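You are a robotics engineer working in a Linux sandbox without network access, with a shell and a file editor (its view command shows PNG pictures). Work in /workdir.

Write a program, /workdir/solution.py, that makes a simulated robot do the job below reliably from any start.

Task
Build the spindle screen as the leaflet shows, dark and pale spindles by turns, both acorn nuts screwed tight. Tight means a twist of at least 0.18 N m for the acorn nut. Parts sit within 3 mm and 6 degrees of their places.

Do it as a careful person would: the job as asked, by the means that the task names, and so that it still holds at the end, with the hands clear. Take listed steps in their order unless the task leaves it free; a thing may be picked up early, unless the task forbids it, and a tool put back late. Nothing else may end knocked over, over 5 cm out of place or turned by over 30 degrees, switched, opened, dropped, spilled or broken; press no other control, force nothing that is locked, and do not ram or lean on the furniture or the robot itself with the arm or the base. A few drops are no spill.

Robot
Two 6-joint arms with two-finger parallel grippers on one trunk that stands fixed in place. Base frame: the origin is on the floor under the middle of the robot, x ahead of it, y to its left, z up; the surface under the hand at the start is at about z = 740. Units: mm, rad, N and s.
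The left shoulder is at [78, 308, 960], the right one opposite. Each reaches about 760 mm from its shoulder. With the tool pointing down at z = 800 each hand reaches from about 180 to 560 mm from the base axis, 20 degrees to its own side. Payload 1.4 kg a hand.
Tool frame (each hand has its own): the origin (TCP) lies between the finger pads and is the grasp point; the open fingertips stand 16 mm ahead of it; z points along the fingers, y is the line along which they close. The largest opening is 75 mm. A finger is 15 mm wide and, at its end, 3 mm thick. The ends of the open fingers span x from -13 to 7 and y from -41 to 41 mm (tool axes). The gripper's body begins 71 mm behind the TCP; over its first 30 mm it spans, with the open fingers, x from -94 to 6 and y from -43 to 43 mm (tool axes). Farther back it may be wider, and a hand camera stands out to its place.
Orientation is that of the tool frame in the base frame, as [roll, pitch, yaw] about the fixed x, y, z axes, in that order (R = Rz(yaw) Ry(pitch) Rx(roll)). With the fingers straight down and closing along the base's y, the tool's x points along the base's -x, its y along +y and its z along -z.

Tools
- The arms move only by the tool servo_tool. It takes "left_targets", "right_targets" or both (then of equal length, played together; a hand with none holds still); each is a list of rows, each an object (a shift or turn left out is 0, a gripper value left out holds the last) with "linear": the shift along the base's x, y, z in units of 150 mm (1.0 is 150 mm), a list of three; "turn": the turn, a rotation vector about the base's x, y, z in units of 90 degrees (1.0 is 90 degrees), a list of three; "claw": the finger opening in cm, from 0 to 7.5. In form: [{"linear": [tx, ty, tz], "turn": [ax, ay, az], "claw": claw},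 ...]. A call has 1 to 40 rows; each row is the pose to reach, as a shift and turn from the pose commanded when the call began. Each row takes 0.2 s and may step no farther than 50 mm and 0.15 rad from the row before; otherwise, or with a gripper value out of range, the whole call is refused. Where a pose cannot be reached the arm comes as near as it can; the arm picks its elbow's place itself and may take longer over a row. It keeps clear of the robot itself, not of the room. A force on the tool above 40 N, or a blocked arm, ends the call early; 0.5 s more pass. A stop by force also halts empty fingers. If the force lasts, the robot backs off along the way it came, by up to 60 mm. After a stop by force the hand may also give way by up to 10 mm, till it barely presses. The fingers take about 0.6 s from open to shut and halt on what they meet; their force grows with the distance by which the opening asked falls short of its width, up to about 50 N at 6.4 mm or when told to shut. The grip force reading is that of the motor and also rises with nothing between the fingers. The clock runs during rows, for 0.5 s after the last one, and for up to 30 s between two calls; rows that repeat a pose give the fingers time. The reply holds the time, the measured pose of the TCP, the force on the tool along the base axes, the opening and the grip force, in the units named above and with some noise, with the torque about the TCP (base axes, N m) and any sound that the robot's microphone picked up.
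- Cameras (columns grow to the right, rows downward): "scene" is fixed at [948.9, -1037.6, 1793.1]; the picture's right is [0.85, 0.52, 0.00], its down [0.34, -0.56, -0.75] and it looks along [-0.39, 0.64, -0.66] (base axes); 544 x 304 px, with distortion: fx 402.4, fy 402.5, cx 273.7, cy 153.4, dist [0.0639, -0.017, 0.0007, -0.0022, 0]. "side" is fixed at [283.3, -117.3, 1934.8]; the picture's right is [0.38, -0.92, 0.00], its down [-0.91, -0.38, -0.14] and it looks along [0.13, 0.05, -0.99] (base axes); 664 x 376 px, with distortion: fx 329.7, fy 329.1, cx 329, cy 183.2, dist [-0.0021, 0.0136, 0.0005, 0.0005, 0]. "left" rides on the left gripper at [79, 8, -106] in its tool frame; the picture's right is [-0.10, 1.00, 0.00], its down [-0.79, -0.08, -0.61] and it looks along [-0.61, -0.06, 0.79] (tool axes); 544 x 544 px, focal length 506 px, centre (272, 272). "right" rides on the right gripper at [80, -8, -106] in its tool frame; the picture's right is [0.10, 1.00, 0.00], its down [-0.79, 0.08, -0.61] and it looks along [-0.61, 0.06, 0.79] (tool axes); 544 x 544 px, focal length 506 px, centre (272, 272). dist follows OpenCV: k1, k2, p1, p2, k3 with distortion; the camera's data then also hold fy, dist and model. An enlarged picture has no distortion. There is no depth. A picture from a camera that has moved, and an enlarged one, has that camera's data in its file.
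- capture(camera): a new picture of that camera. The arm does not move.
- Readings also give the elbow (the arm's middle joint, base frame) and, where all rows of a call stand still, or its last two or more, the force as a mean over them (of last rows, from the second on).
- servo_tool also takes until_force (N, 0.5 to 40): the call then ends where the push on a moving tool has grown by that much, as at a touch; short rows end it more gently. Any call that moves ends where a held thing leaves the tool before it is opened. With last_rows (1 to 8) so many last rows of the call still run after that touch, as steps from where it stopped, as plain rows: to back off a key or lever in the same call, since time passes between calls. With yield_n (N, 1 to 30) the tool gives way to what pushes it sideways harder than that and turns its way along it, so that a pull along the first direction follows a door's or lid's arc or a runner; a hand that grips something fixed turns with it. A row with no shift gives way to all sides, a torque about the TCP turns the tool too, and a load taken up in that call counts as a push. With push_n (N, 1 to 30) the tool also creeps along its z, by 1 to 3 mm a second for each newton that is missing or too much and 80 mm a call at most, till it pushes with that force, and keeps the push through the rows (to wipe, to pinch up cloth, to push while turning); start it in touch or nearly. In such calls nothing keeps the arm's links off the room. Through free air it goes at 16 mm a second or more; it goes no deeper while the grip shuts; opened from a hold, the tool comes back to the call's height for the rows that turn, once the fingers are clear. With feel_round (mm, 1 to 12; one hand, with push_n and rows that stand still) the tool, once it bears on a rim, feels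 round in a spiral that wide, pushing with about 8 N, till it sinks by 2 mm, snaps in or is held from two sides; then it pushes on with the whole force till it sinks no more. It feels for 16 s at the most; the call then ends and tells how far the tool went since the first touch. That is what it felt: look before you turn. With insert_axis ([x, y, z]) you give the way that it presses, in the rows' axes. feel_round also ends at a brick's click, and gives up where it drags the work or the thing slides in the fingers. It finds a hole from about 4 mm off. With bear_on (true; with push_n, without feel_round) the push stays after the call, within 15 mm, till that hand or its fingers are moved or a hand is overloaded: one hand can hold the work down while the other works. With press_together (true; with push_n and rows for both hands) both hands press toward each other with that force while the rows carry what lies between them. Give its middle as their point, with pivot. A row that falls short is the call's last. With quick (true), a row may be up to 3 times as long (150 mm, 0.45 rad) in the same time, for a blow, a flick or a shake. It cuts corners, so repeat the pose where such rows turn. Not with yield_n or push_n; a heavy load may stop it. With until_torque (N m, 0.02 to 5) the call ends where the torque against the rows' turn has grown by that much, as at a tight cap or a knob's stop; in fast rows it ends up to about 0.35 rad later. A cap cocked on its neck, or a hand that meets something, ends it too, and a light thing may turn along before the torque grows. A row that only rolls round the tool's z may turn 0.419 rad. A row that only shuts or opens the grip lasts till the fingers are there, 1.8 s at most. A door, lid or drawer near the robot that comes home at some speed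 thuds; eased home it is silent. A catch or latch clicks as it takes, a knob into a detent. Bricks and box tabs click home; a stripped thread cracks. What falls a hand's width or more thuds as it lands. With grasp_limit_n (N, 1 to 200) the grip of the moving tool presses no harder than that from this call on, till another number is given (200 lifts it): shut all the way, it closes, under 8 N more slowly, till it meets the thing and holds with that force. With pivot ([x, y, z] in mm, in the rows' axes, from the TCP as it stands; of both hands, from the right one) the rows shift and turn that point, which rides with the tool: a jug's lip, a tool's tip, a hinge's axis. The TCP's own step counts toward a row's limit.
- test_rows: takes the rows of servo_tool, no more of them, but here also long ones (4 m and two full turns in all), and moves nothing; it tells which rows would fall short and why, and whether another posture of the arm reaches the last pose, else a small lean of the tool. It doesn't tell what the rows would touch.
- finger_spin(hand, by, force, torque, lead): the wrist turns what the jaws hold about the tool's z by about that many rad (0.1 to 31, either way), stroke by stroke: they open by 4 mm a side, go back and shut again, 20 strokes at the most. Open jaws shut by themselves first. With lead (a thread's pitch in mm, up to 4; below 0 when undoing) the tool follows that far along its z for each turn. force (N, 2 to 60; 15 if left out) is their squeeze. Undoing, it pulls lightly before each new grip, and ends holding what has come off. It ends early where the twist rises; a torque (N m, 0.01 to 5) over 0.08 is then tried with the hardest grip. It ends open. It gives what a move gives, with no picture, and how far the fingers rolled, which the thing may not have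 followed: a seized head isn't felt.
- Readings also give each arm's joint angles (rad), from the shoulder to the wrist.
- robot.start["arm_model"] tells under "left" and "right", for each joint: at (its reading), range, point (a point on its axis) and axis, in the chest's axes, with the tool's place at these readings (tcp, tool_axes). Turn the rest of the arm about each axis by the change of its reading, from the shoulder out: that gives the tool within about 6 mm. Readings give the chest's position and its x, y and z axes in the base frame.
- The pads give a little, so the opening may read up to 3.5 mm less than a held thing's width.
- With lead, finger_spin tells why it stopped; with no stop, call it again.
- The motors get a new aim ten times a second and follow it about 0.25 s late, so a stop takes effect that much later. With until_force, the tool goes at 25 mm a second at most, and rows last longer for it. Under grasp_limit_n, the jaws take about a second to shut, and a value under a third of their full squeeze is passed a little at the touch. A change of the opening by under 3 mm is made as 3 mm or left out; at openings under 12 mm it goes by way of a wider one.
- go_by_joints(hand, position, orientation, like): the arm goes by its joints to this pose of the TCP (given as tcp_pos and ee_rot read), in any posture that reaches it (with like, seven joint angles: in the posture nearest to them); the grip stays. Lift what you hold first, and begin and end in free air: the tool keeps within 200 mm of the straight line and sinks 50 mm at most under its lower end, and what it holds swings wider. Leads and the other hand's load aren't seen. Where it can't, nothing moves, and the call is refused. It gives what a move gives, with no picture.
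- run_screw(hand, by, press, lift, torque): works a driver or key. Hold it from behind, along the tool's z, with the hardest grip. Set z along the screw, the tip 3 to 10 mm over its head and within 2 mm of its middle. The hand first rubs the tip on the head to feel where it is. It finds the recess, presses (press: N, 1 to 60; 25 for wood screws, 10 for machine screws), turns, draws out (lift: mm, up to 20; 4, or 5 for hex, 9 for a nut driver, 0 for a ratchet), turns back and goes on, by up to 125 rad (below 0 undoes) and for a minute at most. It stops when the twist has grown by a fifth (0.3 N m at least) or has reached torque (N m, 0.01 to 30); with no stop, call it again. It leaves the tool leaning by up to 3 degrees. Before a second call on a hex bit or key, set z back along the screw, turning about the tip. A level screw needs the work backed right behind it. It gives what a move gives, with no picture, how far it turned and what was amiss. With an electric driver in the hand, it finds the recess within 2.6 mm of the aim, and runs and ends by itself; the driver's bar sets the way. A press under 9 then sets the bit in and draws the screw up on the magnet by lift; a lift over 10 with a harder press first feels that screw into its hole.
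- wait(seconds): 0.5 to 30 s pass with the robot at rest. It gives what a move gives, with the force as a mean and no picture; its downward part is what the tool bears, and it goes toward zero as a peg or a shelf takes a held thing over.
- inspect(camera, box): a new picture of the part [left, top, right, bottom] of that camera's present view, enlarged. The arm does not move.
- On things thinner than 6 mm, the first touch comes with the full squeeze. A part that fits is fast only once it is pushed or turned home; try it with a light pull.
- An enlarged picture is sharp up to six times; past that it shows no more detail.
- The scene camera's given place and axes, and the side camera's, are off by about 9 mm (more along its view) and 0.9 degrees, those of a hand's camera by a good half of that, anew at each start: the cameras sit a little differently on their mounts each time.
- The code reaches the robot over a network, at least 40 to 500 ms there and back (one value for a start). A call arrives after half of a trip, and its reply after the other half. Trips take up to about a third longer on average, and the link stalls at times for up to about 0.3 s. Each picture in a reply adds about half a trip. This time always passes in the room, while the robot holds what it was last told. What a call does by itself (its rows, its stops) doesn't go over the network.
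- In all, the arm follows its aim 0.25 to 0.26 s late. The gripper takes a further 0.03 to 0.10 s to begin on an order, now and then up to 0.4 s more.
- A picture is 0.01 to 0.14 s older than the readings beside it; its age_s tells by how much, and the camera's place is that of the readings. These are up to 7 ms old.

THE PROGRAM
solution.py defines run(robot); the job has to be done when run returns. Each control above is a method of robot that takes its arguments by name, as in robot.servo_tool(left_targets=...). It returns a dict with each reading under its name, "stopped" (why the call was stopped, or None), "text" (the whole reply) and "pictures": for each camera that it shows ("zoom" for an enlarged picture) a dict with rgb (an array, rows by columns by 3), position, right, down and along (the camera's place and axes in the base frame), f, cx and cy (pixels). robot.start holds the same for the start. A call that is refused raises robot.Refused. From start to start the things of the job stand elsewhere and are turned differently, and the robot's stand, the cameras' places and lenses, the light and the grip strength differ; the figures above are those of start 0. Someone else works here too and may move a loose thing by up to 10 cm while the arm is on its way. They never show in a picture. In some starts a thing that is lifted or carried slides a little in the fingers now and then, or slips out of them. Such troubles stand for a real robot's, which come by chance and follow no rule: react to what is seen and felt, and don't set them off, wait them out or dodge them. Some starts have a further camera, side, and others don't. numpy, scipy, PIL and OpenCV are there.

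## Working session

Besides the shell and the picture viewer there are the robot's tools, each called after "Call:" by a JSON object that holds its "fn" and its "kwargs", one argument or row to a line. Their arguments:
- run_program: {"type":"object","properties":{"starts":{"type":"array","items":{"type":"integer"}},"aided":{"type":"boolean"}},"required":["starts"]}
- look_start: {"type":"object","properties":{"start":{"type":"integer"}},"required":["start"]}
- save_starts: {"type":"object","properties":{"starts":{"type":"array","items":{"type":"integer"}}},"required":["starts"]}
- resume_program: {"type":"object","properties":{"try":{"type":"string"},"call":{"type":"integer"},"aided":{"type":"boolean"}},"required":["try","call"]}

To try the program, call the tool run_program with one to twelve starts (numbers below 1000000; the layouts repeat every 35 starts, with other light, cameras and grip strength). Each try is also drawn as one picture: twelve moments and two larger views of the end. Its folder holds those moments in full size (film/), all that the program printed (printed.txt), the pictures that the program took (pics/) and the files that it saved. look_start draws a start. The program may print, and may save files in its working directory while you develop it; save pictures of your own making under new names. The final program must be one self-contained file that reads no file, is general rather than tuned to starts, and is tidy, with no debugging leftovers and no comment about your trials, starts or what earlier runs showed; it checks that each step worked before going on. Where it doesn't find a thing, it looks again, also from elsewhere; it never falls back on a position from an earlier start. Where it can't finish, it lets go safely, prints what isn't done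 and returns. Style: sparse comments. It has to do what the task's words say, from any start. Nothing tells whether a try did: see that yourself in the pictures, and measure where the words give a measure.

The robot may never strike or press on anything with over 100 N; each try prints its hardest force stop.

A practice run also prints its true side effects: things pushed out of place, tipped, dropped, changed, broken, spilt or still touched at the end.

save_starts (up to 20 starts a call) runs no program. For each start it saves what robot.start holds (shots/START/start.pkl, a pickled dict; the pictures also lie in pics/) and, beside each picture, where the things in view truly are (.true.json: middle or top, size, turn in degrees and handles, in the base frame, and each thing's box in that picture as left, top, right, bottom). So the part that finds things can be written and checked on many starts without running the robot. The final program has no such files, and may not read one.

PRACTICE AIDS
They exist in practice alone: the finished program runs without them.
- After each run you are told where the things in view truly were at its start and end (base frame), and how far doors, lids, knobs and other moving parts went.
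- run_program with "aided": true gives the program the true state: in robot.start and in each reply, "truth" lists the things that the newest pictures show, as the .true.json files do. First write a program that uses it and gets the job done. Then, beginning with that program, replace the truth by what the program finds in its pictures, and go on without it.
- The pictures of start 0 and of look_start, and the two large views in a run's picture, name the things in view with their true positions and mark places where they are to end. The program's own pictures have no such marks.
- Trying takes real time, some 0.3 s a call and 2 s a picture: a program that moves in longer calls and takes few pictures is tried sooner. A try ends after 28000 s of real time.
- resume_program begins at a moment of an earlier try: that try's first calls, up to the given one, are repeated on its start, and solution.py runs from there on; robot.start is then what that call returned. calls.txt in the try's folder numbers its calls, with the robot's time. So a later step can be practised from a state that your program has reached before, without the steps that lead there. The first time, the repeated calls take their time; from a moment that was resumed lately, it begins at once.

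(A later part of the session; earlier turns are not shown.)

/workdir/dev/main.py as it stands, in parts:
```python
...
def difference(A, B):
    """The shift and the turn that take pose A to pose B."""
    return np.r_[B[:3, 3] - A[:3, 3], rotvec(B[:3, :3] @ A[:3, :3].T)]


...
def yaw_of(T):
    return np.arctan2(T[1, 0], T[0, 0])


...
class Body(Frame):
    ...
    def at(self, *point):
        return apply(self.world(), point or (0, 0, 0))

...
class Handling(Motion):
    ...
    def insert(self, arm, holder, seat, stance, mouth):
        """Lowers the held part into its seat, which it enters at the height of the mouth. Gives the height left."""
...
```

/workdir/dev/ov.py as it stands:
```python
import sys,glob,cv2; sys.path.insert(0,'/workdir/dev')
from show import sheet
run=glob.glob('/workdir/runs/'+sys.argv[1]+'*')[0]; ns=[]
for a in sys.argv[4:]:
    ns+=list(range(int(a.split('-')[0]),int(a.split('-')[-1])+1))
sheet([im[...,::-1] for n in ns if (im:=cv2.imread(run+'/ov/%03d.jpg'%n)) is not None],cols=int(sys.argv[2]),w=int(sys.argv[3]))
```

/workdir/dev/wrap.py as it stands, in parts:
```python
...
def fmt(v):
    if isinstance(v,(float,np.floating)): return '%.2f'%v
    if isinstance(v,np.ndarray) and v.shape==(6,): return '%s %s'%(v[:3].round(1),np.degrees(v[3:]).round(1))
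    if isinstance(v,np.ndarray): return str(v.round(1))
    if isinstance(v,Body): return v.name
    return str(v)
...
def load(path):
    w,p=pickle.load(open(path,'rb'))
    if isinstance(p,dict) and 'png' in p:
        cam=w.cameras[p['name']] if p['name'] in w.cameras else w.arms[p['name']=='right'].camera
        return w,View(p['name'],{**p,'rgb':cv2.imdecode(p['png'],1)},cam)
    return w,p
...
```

View /tmp/m1.png

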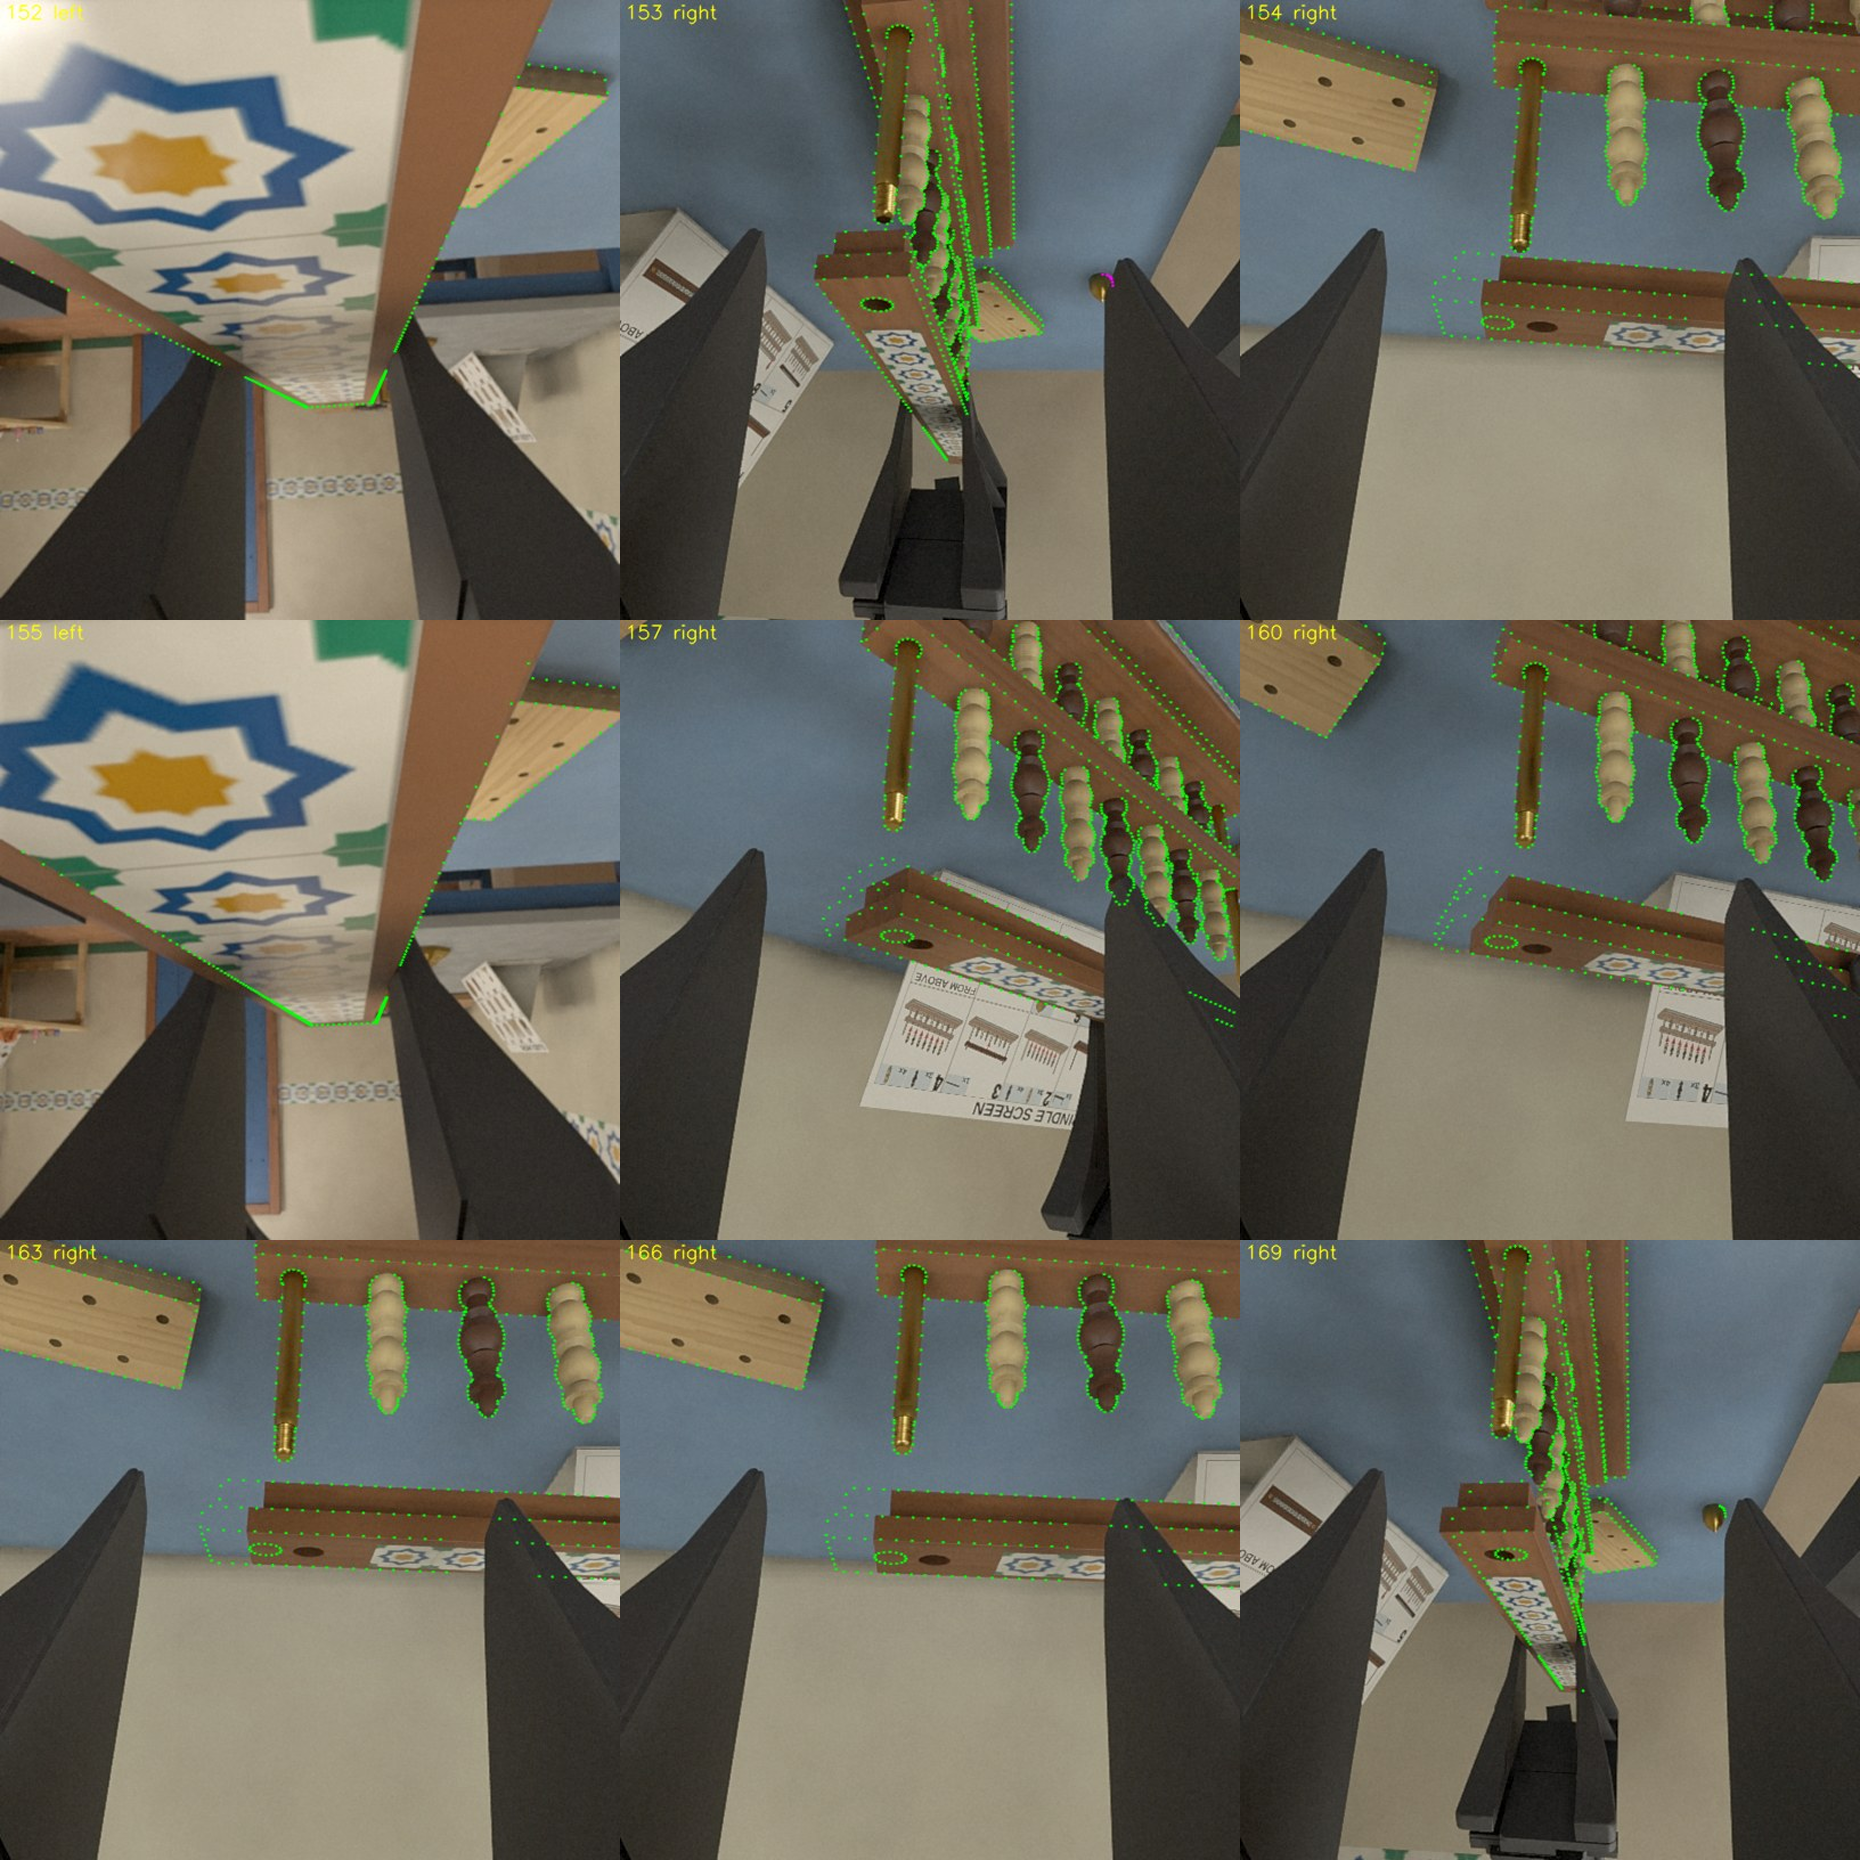

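```bash
cd /workdir; python dev/ov.py 026_start1141 4 470 72 74 75 76 77 78 79 80 85 86 87 94 95 96 97 149; cp /tmp/m.png /tmp/m1.png; sed -n 586,650p runs/026_start1143/log.txt | cut -c1-190
```

```text
[709 1215s] ===== 21 the second nut
[709 1215s] plan nut 11.20 ('left', [0.17, 0.04, -0.98, 0.0, 0.0, 21.0])
[712 1221s]   pic 149 left study 0.3s jump 0.5 0.0 n 2 bad []
[712 1221s] seen True 0.40 [-0.3 -0.1 -0. ] [0. 0. 0.]
[714 1223s]   pic 150 left study 0.3s jump 0.4 0.0 n 2 bad []
[714 1223s] seen True 0.35 [-0.3 -0.3 -0. ] [0. 0. 0.]
[716 1226s] settled 1.18 [-1.1 -0.3  0.2] [ 0.   0.  -0.3]
[717 1227s] opening 25.30 [-2.2 -1.9  1.7]
[718 1227s]   pic 151 left study 0.3s jump 0.2 0.0 n 2 bad []
[721 1231s] lifted [-0.2 -0.1 23.6] [ 0.1 -0.  -0.1] [-0.5  1.8  3.6] 19.80
[722 1232s] !! servo_tool stopped in row 1 (left hand): the held thing left the tool; the commanded pose is now the measured one ["left joints allow a turn about the tool's z of: [2.094, -2.
[723 1233s] TROUBLE Trouble('the nut slipped out of the fingers') 
[726 1245s] MISSING nut [337.6 376.  769.4]
[727 1245s]   pic 152 scene explore 0.5s jump 6.9 0.4 n 20 bad []
[728 1245s]   pic 153 side explore 0.4s jump 2.8 0.1 n 19 bad []
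[731 1251s]   pic 154 left study 0.4s jump 0.3 0.1 n 3 bad []
[731 1251s] FOUND nut [340.5 376.8 740. ]
[731 1251s] plan nut 10.70 ('left', [0.15, 0.09, -0.98, -0.0, 0.0, 21.0])
[734 1255s]   pic 155 left study 0.3s jump 0.4 0.2 n 2 bad []
[734 1255s] seen True 0.37 [ 0.  0. -0.] [0. 0. 0.]
[736 1258s]   pic 156 left study 0.3s jump 0.4 0.1 n 2 bad []
[736 1258s] seen True 0.34 [ 0.1  0.  -0. ] [0. 0. 0.]
[742 1264s] settled 1.10 [ 0.8 -0.5  0.5] [-0.1  0.  -0.4]
[743 1266s] opening 25.10 [ 0.8 -0.1 -0.3]
[744 1266s]   pic 157 left study 0.3s jump 0.3 0.1 n 2 bad []
[747 1270s] lifted [-0.3 -0.4 24.9] [ 0.  -0.2 -0.1] [ 0.5  0.6 -3.4] 25.10
[748 1272s] !! servo_tool stopped in row 7 (left hand): the held thing left the tool; the commanded pose is now the measured one ["left joints allow a turn about the tool's z of: [2.443, -1.
[749 1273s] SOUND ["left joints allow a turn about the tool's z of: [2.443, -1.745]", 'heard: thud']
[749 1273s] TROUBLE Trouble('the nut slipped out of the fingers') 
[750 1277s] MISSING nut [342.7 378.7 821.4]
[751 1277s]   pic 158 scene explore 0.4s jump 0.9 0.1 n 19 bad []
[752 1277s]   pic 159 side explore 0.3s jump 1.0 0.0 n 17 bad []
[755 1284s]   pic 160 left explore 0.2s jump 0.5 0.3 n 2 bad []
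[757 1285s]   pic 161 left explore 0.2s jump 0.2 0.1 n 2 bad []
[759 1291s]   pic 162 left explore 0.2s jump 0.4 0.3 n 2 bad []
[761 1296s]   pic 163 left explore 0.1s jump 0.5 0.3 n 2 bad []
[763 1302s]   pic 164 right explore 0.2s jump 1.0 0.2 n 2 bad []
[765 1306s]   pic 165 left explore 0.1s jump 0.3 0.2 n 1 bad []
[767 1310s]   pic 166 right explore 0.1s jump 0.1 0.1 n 1 bad []
[771 1322s]   pic 167 left explore 0.3s jump 1.0 0.1 n 15 bad []
[773 1327s]   pic 168 left explore 0.3s jump 0.4 0.1 n 8 bad []
[775 1333s]   pic 169 right explore 0.1s jump 0.5 0.1 n 2 bad []
[777 1338s]   pic 170 left explore 0.2s jump 0.5 0.3 n 1 bad []
[779 1342s]   pic 171 right explore 0.2s jump 0.3 0.2 n 1 bad []
[783 1355s]   pic 172 left explore 0.1s jump 0.1 0.1 n 1 bad []
[785 1360s]   pic 173 left explore 0.1s jump 0.0 0.0 n 0 bad []
[787 1365s]   pic 174 right explore 0.1s jump 0.1 0.1 n 1 bad []
[789 1369s]   pic 175 left explore 0.1s jump 0.0 0.0 n 0 bad []
[791 1373s]   pic 176 right explore 0.1s jump 0.0 0.0 n 0 bad []
[794 1382s]   pic 177 left explore 0.2s jump 0.7 0.3 n 6 bad []
[796 1386s]   pic 178 left explore 0.2s jump 0.2 0.1 n 2 bad []
[798 1390s]   pic 179 right explore 0.1s jump 0.3 0.2 n 2 bad []
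[800 1394s]   pic 180 left explore 0.1s jump 0.3 0.2 n 1 bad []
[802 1399s]   pic 181 right explore 0.1s jump 0.1 0.1 n 1 bad []
[806 1411s]   pic 182 left explore 0.3s jump 0.6 0.1 n 15 bad []
[809 1418s]   pic 183 left explore 0.2s jump 0.4 0.1 n 7 bad []
[811 1423s]   pic 184 right explore 0.2s jump 0.4 0.1 n 3 bad []
[813 1427s]   pic 185 left explore 0.2s jump 0.2 0.1 n 1 bad []
[815 1430s]   pic 186 right explore 0.1s jump 0.3 0.1 n 1 bad []
[818 1442s]   pic 187 left explore 0.1s jump 0.0 0.0 n 0 bad []
[820 1446s]   pic 188 left explore 0.1s jump 0.0 0.0 n 0 bad []
[822 1451s]   pic 189 right explore 0.1s jump 0.0 0.0 n 0 bad []
[824 1456s]   pic 190 left explore 0.1s jump 0.0 0.0 n 0 bad []
[826 1462s]   pic 191 right explore 0.1s jump 0.0 0.0 n 0 bad []
[826 1462s] TROUBLE Trouble("the nut can't be found") 
```

View /tmp/m1.png

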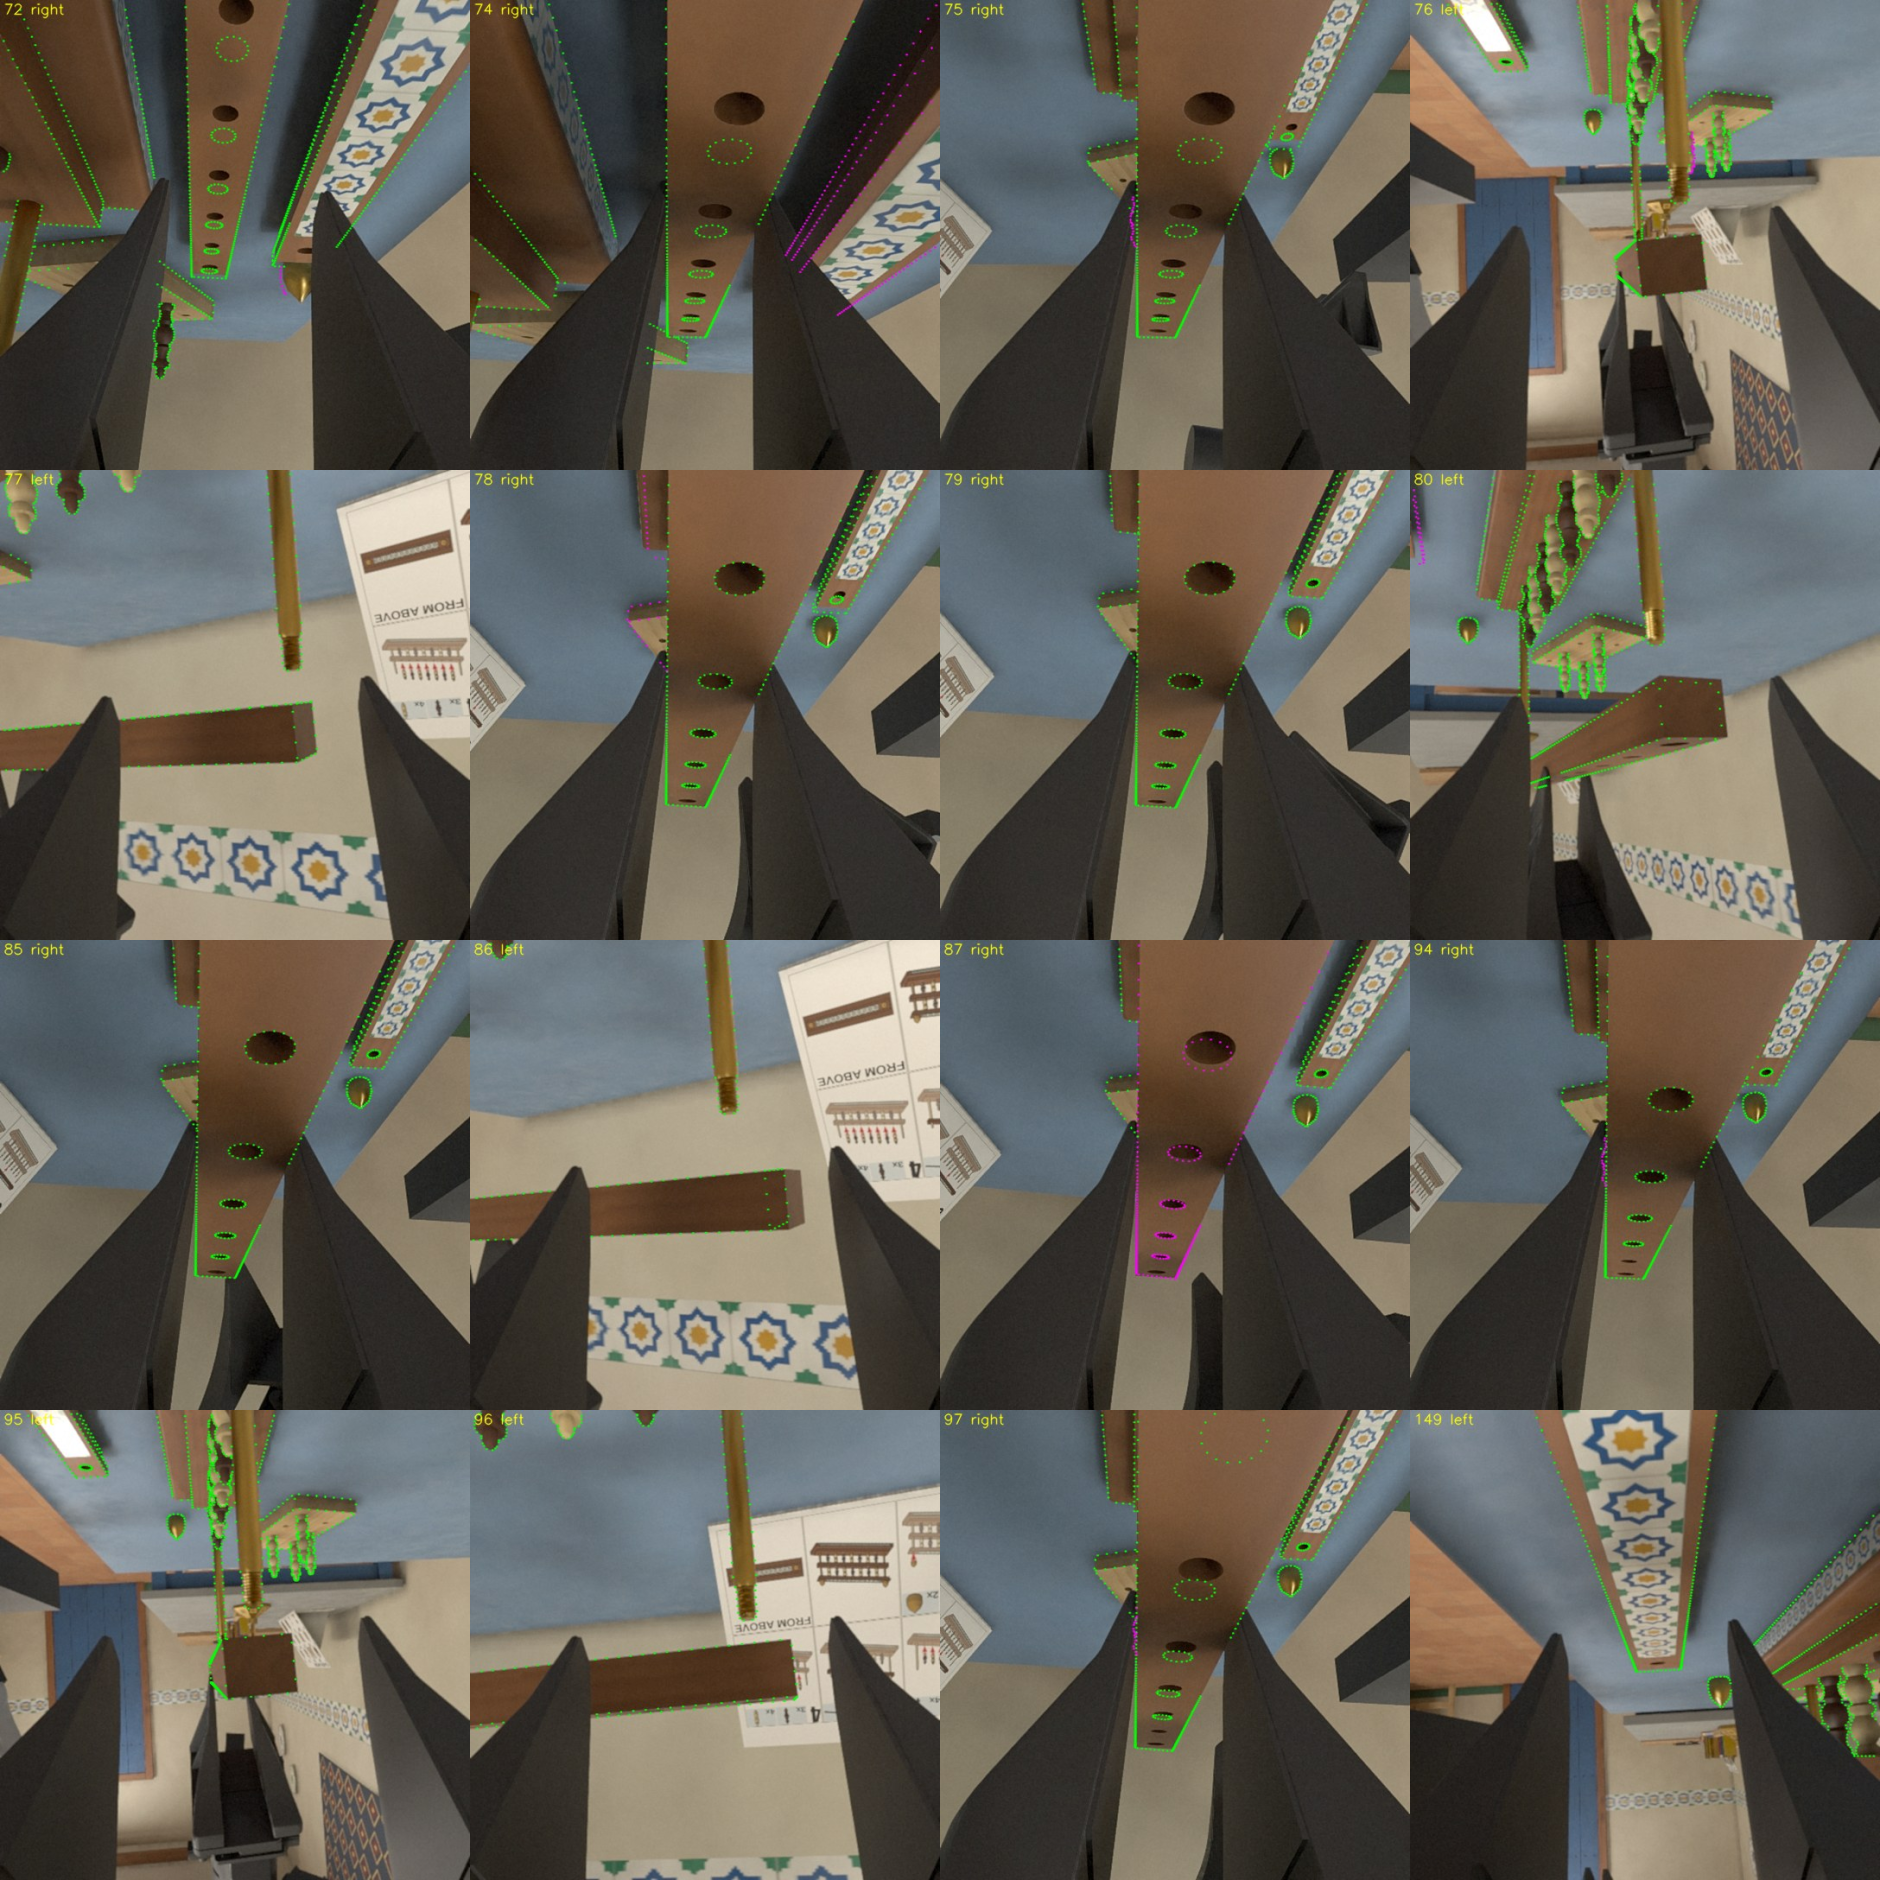

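```bash
cd /workdir; cat > /tmp/h.py <<'E'
import sys; sys.path.insert(0,'/workdir/dev')
from wrap import *
run=sys.argv[1]
np.set_printoptions(linewidth=250,suppress=True,precision=2)
for n in map(int,sys.argv[2:]):
    w,p=pickle.load(open('runs/%s/ov/%03d.pkl'%(run,n),'rb'))
    sd=np.sqrt(np.diag(w.belief.P))
    print(n,p['name'],'plinth',w.plinth.at().round(1),np.degrees(yaw_of(w.plinth.T)).round(1))
    for a in w.arms:
        print('   ',a.name[0],'q',np.degrees(a.joints.q).round(0),'err',np.degrees(a.joints.errors),'base',fmt(difference(a.foot,a.base.T)),'cam',fmt(difference(a.mount,a.camera.T)))
E
python /tmp/h.py 026_start1141 3 4 8 9 13 20 21 22 23 30 40 50 60 66 72 73 77 78 79 90 100 149 154 200
```

```text
3 left plinth [541.1 -25.2 740. ] 83.7
    l q [  9.   2. 125.  43.   0.  -2.] err [0.   0.   0.   0.   0.   0.   0.04 0.1  0.4  0.5 ] base [0. 0. 0.] [0. 0. 0.] cam [ 1.4  0.1 14.9] [ 0.1  0.6 -0.1]
    r q [-62.   4.  95.  69.  -0.   0.] err [0.   0.   0.   0.   0.   0.   0.04 0.1  0.4  0.5 ] base [0. 0. 0.] [0. 0. 0.] cam [0. 0. 0.] [0. 0. 0.]
4 left plinth [543.1 -20.1 740. ] 83.5
    l q [-34.  29.  81.  50.  -1.  -1.] err [-0.05 -0.12 -0.13 -1.09  0.2  -0.44  0.04  0.09  0.4   0.5 ] base [-6.3 -2.2  2. ] [-0.  -0.3 -0. ] cam [ 1.4  0.  14.9] [ 0.1  0.5 -0.1]
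    r q [-62.   4.  95.  69.  -0.   0.] err [0.   0.   0.   0.   0.   0.   0.04 0.1  0.4  0.5 ] base [0. 0. 0.] [0. 0. 0.] cam [0. 0. 0.] [0. 0. 0.]
8 right plinth [544.1 -19.6 740. ] 83.5
    l q [61.  4. 95. 70. -2. -2.] err [-0.03  0.27 -0.04 -1.34 -0.04 -0.41  0.04  0.1   0.47  0.59] base [-4.9 -2.2  2.4] [-0.1 -0.8 -0. ] cam [ 1.4  0.4 14.9] [ 0.2  0.6 -0. ]
    r q [-7. 32. 84. 54. -0.  2.] err [0.   0.   0.   0.   0.   0.   0.04 0.1  0.4  0.5 ] base [0. 0. 0.] [0. 0. 0.] cam [0. 0. 0.] [0. 0. 0.]
9 right plinth [541.8 -13.8 740. ] 83.7
    l q [61.  4. 95. 70. -2. -2.] err [ 0.13  0.26 -0.02 -1.34 -0.05 -0.42  0.04  0.11  0.47  0.59] base [-8.5  1.5  2.4] [-0.1 -0.8  0.1] cam [ 1.4  0.4 14.9] [ 0.2  0.6 -0. ]
    r q [32. 41. 54. 76.  2. -2.] err [-0.38  0.19  0.11 -1.84 -1.44  4.49  0.05  0.11  0.4   0.5 ] base [ 4.5 -6.2 -4.2] [ 0.2  0.2 -0.2] cam [-1.   1.2  1.8] [-0.8 -0.1  0.3]
13 left plinth [541.4 -12.5 740. ] 83.7
    l q [-42.  57.  58.  66.   0.  42.] err [ 0.1   0.24 -0.08 -1.28 -0.06 -0.43  0.04  0.11  0.5   0.57] base [-7.4  2.6  2.1] [-0.1 -0.9  0. ] cam [ 1.4  0.4 14.9] [0.2 0.6 0. ]
    r q [-62.   2.  95.  73.   2.  -3.] err [-0.26  1.03  1.44 -3.53 -2.18  4.79 -0.02  0.11  0.09  0.62] base [ 3.1 -6.9  0.8] [-0.6  0.2 -0.1] cam [-1.4  1.5  1.6] [-0.7  0.1  0.3]
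20 right plinth [542.1 -12.4 740. ] 83.7
    l q [-16.  35.  87.  18.   4.   5.] err [ 0.15  0.4   0.05 -1.11 -0.13 -0.45  0.04  0.02  0.36  0.56] base [-9.4  3.4  2. ] [-0.1 -0.8  0.1] cam [ 1.4  0.7 15. ] [0.3 0.5 0.1]
    r q [ 17.  15. 103.  24.   7.   2.] err [-0.28  1.07  1.39 -3.51 -2.27  4.78 -0.03  0.1   0.05  0.67] base [ 2.2 -6.5  0.5] [-0.6  0.2 -0.1] cam [-1.4  1.7  1.5] [-0.7  0.1  0.4]
21 right plinth [542.  -12.3 740. ] 83.7
    l q [-16.  35.  87.  18.   4.   5.] err [ 0.16  0.4   0.06 -1.11 -0.12 -0.44  0.04  0.02  0.36  0.56] base [-9.4  3.2  2.1] [-0.1 -0.8  0.1] cam [ 1.4  0.7 15. ] [0.3 0.5 0.1]
    r q [ 17.  20. 102.  19.   7.   2.] err [-0.31  1.15  1.44 -3.16 -2.21  4.75 -0.02  0.02 -0.26  0.62] base [ 1.9 -6.4  0.1] [-0.6  0.2 -0.1] cam [-1.4  1.5  1.8] [-0.7  0.1  0.3]
22 right plinth [432.8 -13.2 740. ] 90.6
    l q [-23.   3. 121.  16.  -6.  -7.] err [ 0.17  0.4   0.07 -1.12 -0.12 -0.44  0.04  0.02  0.36  0.56] base [-9.4  3.1  2.1] [-0.1 -0.8  0.1] cam [ 1.4  0.7 15. ] [0.3 0.5 0.1]
    r q [40. 40. 61. 79.  2. -3.] err [-0.33  1.19  1.39 -3.05 -2.23  4.7  -0.02  0.02 -0.25  0.61] base [ 2.  -6.2 -0.1] [-0.6  0.2 -0.1] cam [-1.3  1.6  1.9] [-0.7  0.   0.3]
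23 left plinth [422.5 -12.6 740. ] 90.2
    l q [  7.  -2. 159. -26.   1.   2.] err [ 0.18  0.41  0.07 -1.14 -0.13 -0.44  0.04  0.02  0.36  0.57] base [-7.3  2.9  2.2] [-0.1 -0.8  0.1] cam [ 1.3  0.7 15. ] [0.3 0.5 0.1]
    r q [40. 40. 61. 79.  2. -2.] err [-0.31  1.46  1.62 -3.3  -2.06  4.79 -0.03  0.02 -0.13  0.6 ] base [ 4.7 -5.8  1.4] [-0.5  0.  -0.1] cam [-1.2  1.5  2.2] [-0.7 -0.1  0.3]
30 left plinth [423.2 -12.6 740. ] 90.4
    l q [ 5. 47. 78. 57. -0. -0.] err [ 0.19  0.6  -0.06 -0.89 -0.09 -0.44  0.03  0.01  0.38  0.6 ] base [-7.4  2.7  1.4] [-0.  -1.   0.1] cam [ 1.6  0.6 15.1] [0.2 0.4 0.1]
    r q [-62.   2.  95.  73.   2.  -4.] err [-0.33  1.52  1.58 -3.25 -2.02  4.77 -0.03  0.02 -0.13  0.6 ] base [ 4.6 -5.5  1.3] [-0.5 -0.  -0.1] cam [-1.2  1.4  2.2] [-0.7 -0.1  0.3]
40 left plinth [423.2 -11.7 740. ] 90.3
    l q [-44.  37.  88.  24.   0.   1.] err [ 0.15  0.55  0.07 -0.97 -0.12 -0.47  0.03  0.01  0.38  0.68] base [-7.   2.5  1.5] [-0.  -1.   0.1] cam [ 1.6  0.6 15.1] [0.2 0.4 0.1]
    r q [-62.   2.  95.  73.   2.  -4.] err [-0.32  1.49  1.6  -3.27 -2.03  4.77 -0.03  0.02 -0.11  0.6 ] base [ 4.7 -5.7  1.2] [-0.5  0.  -0.1] cam [-1.2  1.4  2.2] [-0.7 -0.1  0.3]
50 right plinth [422.9 -12.5 740. ] 90.3
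    l q [60.  4. 95. 70. -2. -3.] err [ 0.15  0.61  0.02 -0.96 -0.11 -0.47  0.03  0.02  0.38  0.65] base [-6.9  2.5  1.7] [-0.  -0.9  0.1] cam [ 1.6  0.5 15.1] [0.2 0.4 0.1]
    r q [ 24.  34.  91.  51. -28. -84.] err [-0.32  1.56  1.65 -3.4  -2.09  4.85 -0.03  0.01 -0.04  0.58] base [ 4.7 -5.9  2. ] [-0.5 -0.  -0.1] cam [-1.6  1.3  1.9] [-0.8  0.1  0.2]
60 right plinth [424.7 -24.4 740. ] 90.5
    l q [60.  4. 95. 70. -2. -3.] err [ 0.18  0.61  0.04 -0.95 -0.11 -0.48  0.03  0.01  0.37  0.66] base [-6.7  2.3  1.7] [ 0.  -0.9  0.1] cam [ 1.7  0.6 15.2] [0.2 0.3 0.1]
    r q [ -3.  33. 101.  16.   1.  -6.] err [-0.39  1.61  0.92 -2.95 -2.49  4.47 -0.03  0.08 -0.08  0.34] base [ 5.  -6.1  0.8] [-0.4 -0.2 -0.2] cam [-2.   2.5  1.9] [-0.3  0.3  0.5]
66 scene plinth [420.  -16.6 739.9] 90.2
    l q [60.  4. 95. 70. -2. -3.] err [ 0.18  0.6   0.05 -0.95 -0.12 -0.48  0.03  0.01  0.37  0.66] base [-6.7  2.3  1.7] [ 0.  -0.9  0.1] cam [ 1.7  0.6 15.2] [0.2 0.3 0.1]
    r q [-61.   2.  95.  72.   3.  -3.] err [-0.37  1.38  0.72 -2.61 -2.3   4.66 -0.04  0.08 -0.08  0.11] base [ 5.1 -5.8 -0.8] [-0.4 -0.2 -0.2] cam [-2.4  2.   2. ] [-0.4  0.5  0.3]
72 right plinth [423.3 -11.9 740. ] 90.3
    l q [ -2.  -1. 122.  70.   1.  -1.] err [ 0.15  0.62  0.04 -0.93 -0.12 -0.49  0.03  0.02  0.38  0.69] base [-6.4  2.6  1.8] [-0.  -1.   0.1] cam [ 1.7  0.5 15.2] [0.2 0.3 0. ]
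    r q [ 51.  38.  92.  26. -17. -40.] err [-0.33  1.32  0.73 -2.61 -2.23  4.72 -0.04  0.08 -0.1  -0.01] base [ 5.  -5.9 -1. ] [-0.4 -0.1 -0.1] cam [-2.5  1.9  2.1] [-0.4  0.5  0.3]
73 right plinth [422.5 -24.3 740. ] 90.1
    l q [ -2.  -1. 122.  70.   1.  -1.] err [ 0.15  0.63  0.04 -0.94 -0.11 -0.49  0.03  0.01  0.38  0.69] base [-6.5  2.6  1.8] [-0.  -1.   0.1] cam [ 1.7  0.5 15.2] [0.2 0.3 0. ]
    r q [ 53.  43.  91.  22. -16. -39.] err [-0.32  1.32  0.64 -2.68 -2.2   4.78 -0.04  0.1  -0.11 -0.04] base [ 4.6 -5.9 -0.6] [-0.4 -0.  -0.1] cam [-2.6  2.   2.2] [-0.4  0.5  0.3]
77 left plinth [424.1 -12.7 740. ] 90.2
    l q [-25. -20. 135.  15.   0.  -0.] err [ 0.15  0.63  0.04 -0.93 -0.13 -0.5   0.03  0.01  0.38  0.59] base [-6.6  2.5  1.8] [-0.  -1.   0.1] cam [ 1.7  0.6 15.2] [0.2 0.3 0.1]
    r q [ 33.  34.  57.  74. -23. -56.] err [-0.32  1.19  0.42 -2.31 -2.17  4.85 -0.04  0.1  -0.07 -0.2 ] base [ 4.6 -5.8 -2.2] [-0.4 -0.  -0.1] cam [-2.6  1.8  2.4] [-0.4  0.5  0.3]
78 right plinth [423.9 -12.9 740. ] 90.3
    l q [-25. -20. 135.  15.   1.  -0.] err [ 0.15  0.59  0.07 -0.92 -0.13 -0.5   0.03  0.01  0.38  0.57] base [-6.5  2.4  1.8] [-0.  -1.   0.1] cam [ 1.7  0.5 15.3] [0.2 0.3 0.1]
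    r q [ 34.  35.  57.  71. -23. -57.] err [-0.32  1.19  0.42 -2.31 -2.17  4.84 -0.04  0.1  -0.07 -0.2 ] base [ 4.6 -5.8 -2.2] [-0.4 -0.  -0.1] cam [-2.6  1.8  2.4] [-0.4  0.5  0.3]
79 right plinth [424. -13. 740.] 90.3
    l q [-25. -20. 135.  15.   1.  -0.] err [ 0.15  0.6   0.08 -0.92 -0.13 -0.5   0.03  0.01  0.38  0.57] base [-6.5  2.4  1.8] [-0.  -1.   0.1] cam [ 1.7  0.5 15.3] [0.2 0.3 0.1]
    r q [ 36.  37.  51.  74. -21. -56.] err [-0.31  1.2   0.42 -2.28 -2.17  4.85 -0.04  0.09 -0.06 -0.23] base [ 4.5 -5.8 -2.2] [-0.4 -0.  -0.1] cam [-2.6  1.8  2.4] [-0.4  0.5  0.3]
90 right plinth [428.9 -21.9 740. ] 90.1
    l q [60.  4. 94. 70. -1. -3.] err [ 0.14  0.65  0.17 -0.97 -0.09 -0.46  0.03  0.01  0.35  0.68] base [-5.8  1.5  2.4] [ 0.  -0.9  0.1] cam [ 1.7  0.4 15.4] [0.2 0.3 0. ]
    r q [-15. -10. 126.  65.   2.  -3.] err [-0.28  1.23  0.17 -2.02 -2.09  5.01 -0.04  0.1   0.   -0.58] base [ 4.6 -6.6 -2.9] [-0.3 -0.1 -0.1] cam [-2.7  1.6  2.9] [-0.4  0.4  0.2]
100 right plinth [425.1 -13.2 739.9] 90.2
    l q [ -7.   1. 105.  48.  32.  47.] err [ 0.15  0.73  0.18 -1.01 -0.04 -0.42  0.02  0.01  0.34  0.71] base [-5.6  1.7  2.6] [ 0.  -1.   0.1] cam [ 1.7  0.2 15.4] [ 0.1  0.3 -0. ]
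    r q [ 33.  33.  61.  70. -23. -58.] err [-0.26  1.14  0.44 -1.97 -2.05  5.12 -0.04  0.05  0.08 -0.82] base [ 4.7 -6.5 -3.3] [-0.3 -0.1 -0.1] cam [-2.9  1.4  3.3] [-0.4  0.4  0.2]
149 left plinth [425.6 -12.6 739.9] 90.3
    l q [-36.  14. 139.   1.  30.  44.] err [ 0.15  0.75  0.07 -0.92 -0.   -0.38  0.02  0.01  0.32  0.84] base [-5.   2.2  2.2] [ 0.  -1.   0.1] cam [ 1.8  0.  15.3] [ 0.1  0.3 -0.1]
    r q [-62.   2.  95.  72.   3.  -5.] err [-0.26  1.39  0.67 -1.72 -2.03  5.18 -0.04 -0.04 -0.04 -1.33] base [ 5.2 -6.  -2.8] [-0.3 -0.4 -0.1] cam [-3.5  0.9  4.3] [-0.5  0.5 -0. ]
154 right plinth [428.5 -24.3 739.9] 90.6
    l q [-33.  32.  67.  57.  33.  49.] err [ 0.15  0.73 -0.04 -0.86 -0.02 -0.4   0.03  0.02  0.31  0.84] base [-5.   2.2  2. ] [ 0.  -1.   0.1] cam [ 1.7  0.1 15.3] [ 0.1  0.3 -0.1]
    r q [ 30.  -7. 105.  58.  16.  23.] err [-0.26  1.46  0.64 -1.65 -2.05  5.17 -0.04 -0.05 -0.05 -1.37] base [ 5.2 -6.  -2.8] [-0.3 -0.4 -0.1] cam [-3.5  0.9  4.4] [-0.5  0.5 -0. ]
200 left plinth [425.7 -12.9 739.9] 90.4
    l q [-36. -15. 128.  24. -25. -24.] err [ 0.15  0.62 -0.03 -0.78 -0.04 -0.46  0.03  0.02  0.32  0.86] base [-4.1  2.1  1.7] [ 0.  -1.   0.1] cam [ 1.8  0.2 15.2] [ 0.1  0.3 -0. ]
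    r q [ 26.  22.  78.  58. -34. -64.] err [-0.23  1.03  0.83 -1.66 -1.97  5.28 -0.01 -0.01 -0.1  -1.52] base [ 6.8 -6.2 -2.2] [-0.2 -0.5 -0.1] cam [-3.8  0.7  5.4] [-0.4  0.4 -0.1]
```

```bash
cd /workdir; grep -E 'pic ' runs/026_start1141/log.txt | head -75 | cut -c1-150
```

```text
[2 3s]   pic 1 side explore 11.3s jump 3.7 0.3 n 21 bad []
[3 3s]   pic 2 scene explore 0.9s jump 12.8 0.3 n 21 bad []
[5 21s]   pic 3 left study 0.4s jump 4.2 1.8 n 9 bad []
[7 27s]   pic 4 left study 0.6s jump 1.2 0.4 n 6 bad []
[9 33s]   pic 5 left study 0.3s jump 1.4 0.3 n 1 bad []
[11 37s]   pic 6 left study 0.5s jump 1.3 0.3 n 11 bad []
[14 46s]   pic 7 left study 0.5s jump 1.7 0.4 n 9 bad []
[17 58s]   pic 8 right study 0.5s jump 16.5 6.0 n 8 bad []
[20 66s]   pic 9 right study 0.1s jump 5.2 0.5 n 2 bad []
[22 71s]   pic 10 right study 0.4s jump 6.0 0.9 n 1 bad []
[24 76s]   pic 11 right study 1.6s jump 0.9 0.6 n 3 bad ['plinth', 'dark rack']
[27 89s]   pic 12 right study 0.5s jump 2.0 0.4 n 10 bad []
[32 109s]   pic 13 left study 0.4s jump 0.6 0.1 n 3 bad []
[34 112s]   pic 14 left study 0.5s jump 0.8 0.1 n 3 bad ['inlaid rail']
[38 117s]   pic 15 left study 0.5s jump 0.3 0.1 n 3 bad ['inlaid rail']
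[43 125s]   pic 16 left study 0.4s jump 0.5 0.1 n 2 bad []
[51 137s]   pic 17 left study 0.5s jump 0.9 0.3 n 2 bad []
[54 145s]   pic 18 left study 0.4s jump 0.8 0.2 n 1 bad []
[56 148s]   pic 19 left study 0.1s jump 0.4 0.1 n 1 bad []
[62 161s]   pic 20 right study 0.4s jump 2.1 0.4 n 1 bad []
[64 164s]   pic 21 right study 0.4s jump 0.3 0.2 n 1 bad []
[76 189s]   pic 22 right study 0.5s jump 3.4 0.5 n 3 bad []
[78 195s]   pic 23 left study 0.6s jump 1.0 0.1 n 7 bad []
[80 198s]   pic 24 left study 0.4s jump 0.5 0.1 n 7 bad []
[85 205s]   pic 25 left study 0.6s jump 0.4 0.1 n 7 bad []
[94 234s]   pic 26 left study 0.4s jump 0.6 0.3 n 9 bad []
[98 239s]   pic 27 left study 0.1s jump 0.4 0.1 n 9 bad []
[106 249s]   pic 28 left study 0.5s jump 1.9 0.3 n 10 bad []
[109 261s]   pic 29 left study 0.4s jump 0.8 0.1 n 5 bad []
[111 264s]   pic 30 left study 0.4s jump 0.4 0.1 n 4 bad []
[114 268s]   pic 31 left study 0.5s jump 0.3 0.1 n 4 bad []
[121 286s]   pic 32 left study 0.4s jump 1.3 0.1 n 3 bad []
[124 289s]   pic 33 left study 0.1s jump 0.7 0.1 n 3 bad []
[132 300s]   pic 34 left study 0.4s jump 0.9 0.1 n 3 bad []
[135 312s]   pic 35 left study 0.4s jump 1.0 0.1 n 5 bad []
[137 315s]   pic 36 left study 0.5s jump 0.6 0.1 n 5 bad []
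[143 323s]   pic 37 left study 0.5s jump 0.3 0.0 n 5 bad []
[149 339s]   pic 38 left study 0.2s jump 0.6 0.2 n 10 bad []
[152 342s]   pic 39 left study 0.2s jump 0.3 0.1 n 7 bad []
[160 353s]   pic 40 left study 0.5s jump 0.8 0.1 n 8 bad []
[163 366s]   pic 41 left study 0.1s jump 0.3 0.1 n 4 bad []
[165 368s]   pic 42 left study 0.1s jump 0.7 0.1 n 4 bad []
[169 373s]   pic 43 left study 0.4s jump 0.3 0.1 n 4 bad []
[175 389s]   pic 44 left study 0.2s jump 0.7 0.0 n 6 bad []
[178 392s]   pic 45 left study 0.1s jump 0.6 0.1 n 6 bad []
[187 404s]   pic 46 left study 0.5s jump 0.6 0.2 n 8 bad []
[191 414s]   pic 47 right study 0.8s jump 3.4 0.5 n 7 bad []
[193 417s]   pic 48 right study 0.5s jump 1.8 0.2 n 6 bad []
[201 428s]   pic 49 right study 0.6s jump 1.0 0.2 n 5 bad ['pale spindle']
[210 456s]   pic 50 right study 3.3s jump 1.0 0.9 n 9 bad ['pierced rail', 'inlaid rail', 'dark spindle', 'dark spindle']
[215 465s]   pic 51 right study 1.2s jump 1.4 0.5 n 8 bad ['pierced rail', 'dark spindle', 'dark spindle']
[228 492s]   pic 52 right study 3.3s jump 2.1 0.5 n 9 bad ['dark spindle']
[231 506s]   pic 53 right study 0.8s jump 2.3 0.1 n 5 bad []
[233 509s]   pic 54 right study 0.4s jump 1.1 0.0 n 5 bad []
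[241 520s]   pic 55 right study 0.5s jump 0.8 0.1 n 5 bad []
[247 532s]   pic 56 right study 1.7s jump 2.2 0.1 n 9 bad ['inlaid rail', 'dark rack', 'dark spindle']
[252 540s]   pic 57 right study 1.5s jump 0.8 0.1 n 8 bad ['inlaid rail', 'dark rack']
[260 552s]   pic 58 right study 1.6s jump 0.8 0.3 n 9 bad ['inlaid rail']
[263 562s]   pic 59 right study 0.5s jump 2.5 0.2 n 6 bad []
[265 565s]   pic 60 right study 0.5s jump 1.8 0.1 n 6 bad []
[269 570s]   pic 61 right study 0.4s jump 2.0 0.1 n 6 bad []
[275 586s]   pic 62 right study 0.9s jump 4.0 0.2 n 9 bad ['inlaid rail', 'dark spindle']
[278 590s]   pic 63 right study 1.0s jump 1.8 0.2 n 9 bad ['dark spindle', 'dark spindle']
[286 602s]   pic 64 right study 0.9s jump 1.8 0.3 n 9 bad ['dark spindle']
[289 609s]   pic 65 right study 2.0s jump 1.2 0.3 n 12 bad ['inlaid rail', 'dark rack', 'dark spindle']
[292 620s]   pic 66 scene explore 4.5s jump 0.4 0.0 n 17 bad []
[293 620s]   pic 67 side explore 2.4s jump 1.3 0.1 n 21 bad []
[297 640s]   pic 68 left study 0.2s jump 0.5 0.1 n 10 bad []
[299 643s]   pic 69 left study 0.2s jump 0.3 0.2 n 9 bad []
[301 647s]   pic 70 left study 0.4s jump 0.7 0.3 n 6 bad []
[303 653s]   pic 71 right study 0.5s jump 1.2 0.3 n 7 bad []
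[307 665s]   pic 72 right study 0.8s jump 1.7 0.3 n 7 bad ['nut']
[309 669s]   pic 73 right study 1.3s jump 0.3 0.1 n 5 bad ['inlaid rail']
[312 673s]   pic 74 right study 1.5s jump 0.8 0.2 n 4 bad ['inlaid rail']
[318 689s]   pic 75 right study 0.6s jump 0.6 0.3 n 7 bad ['dark spindle']
```

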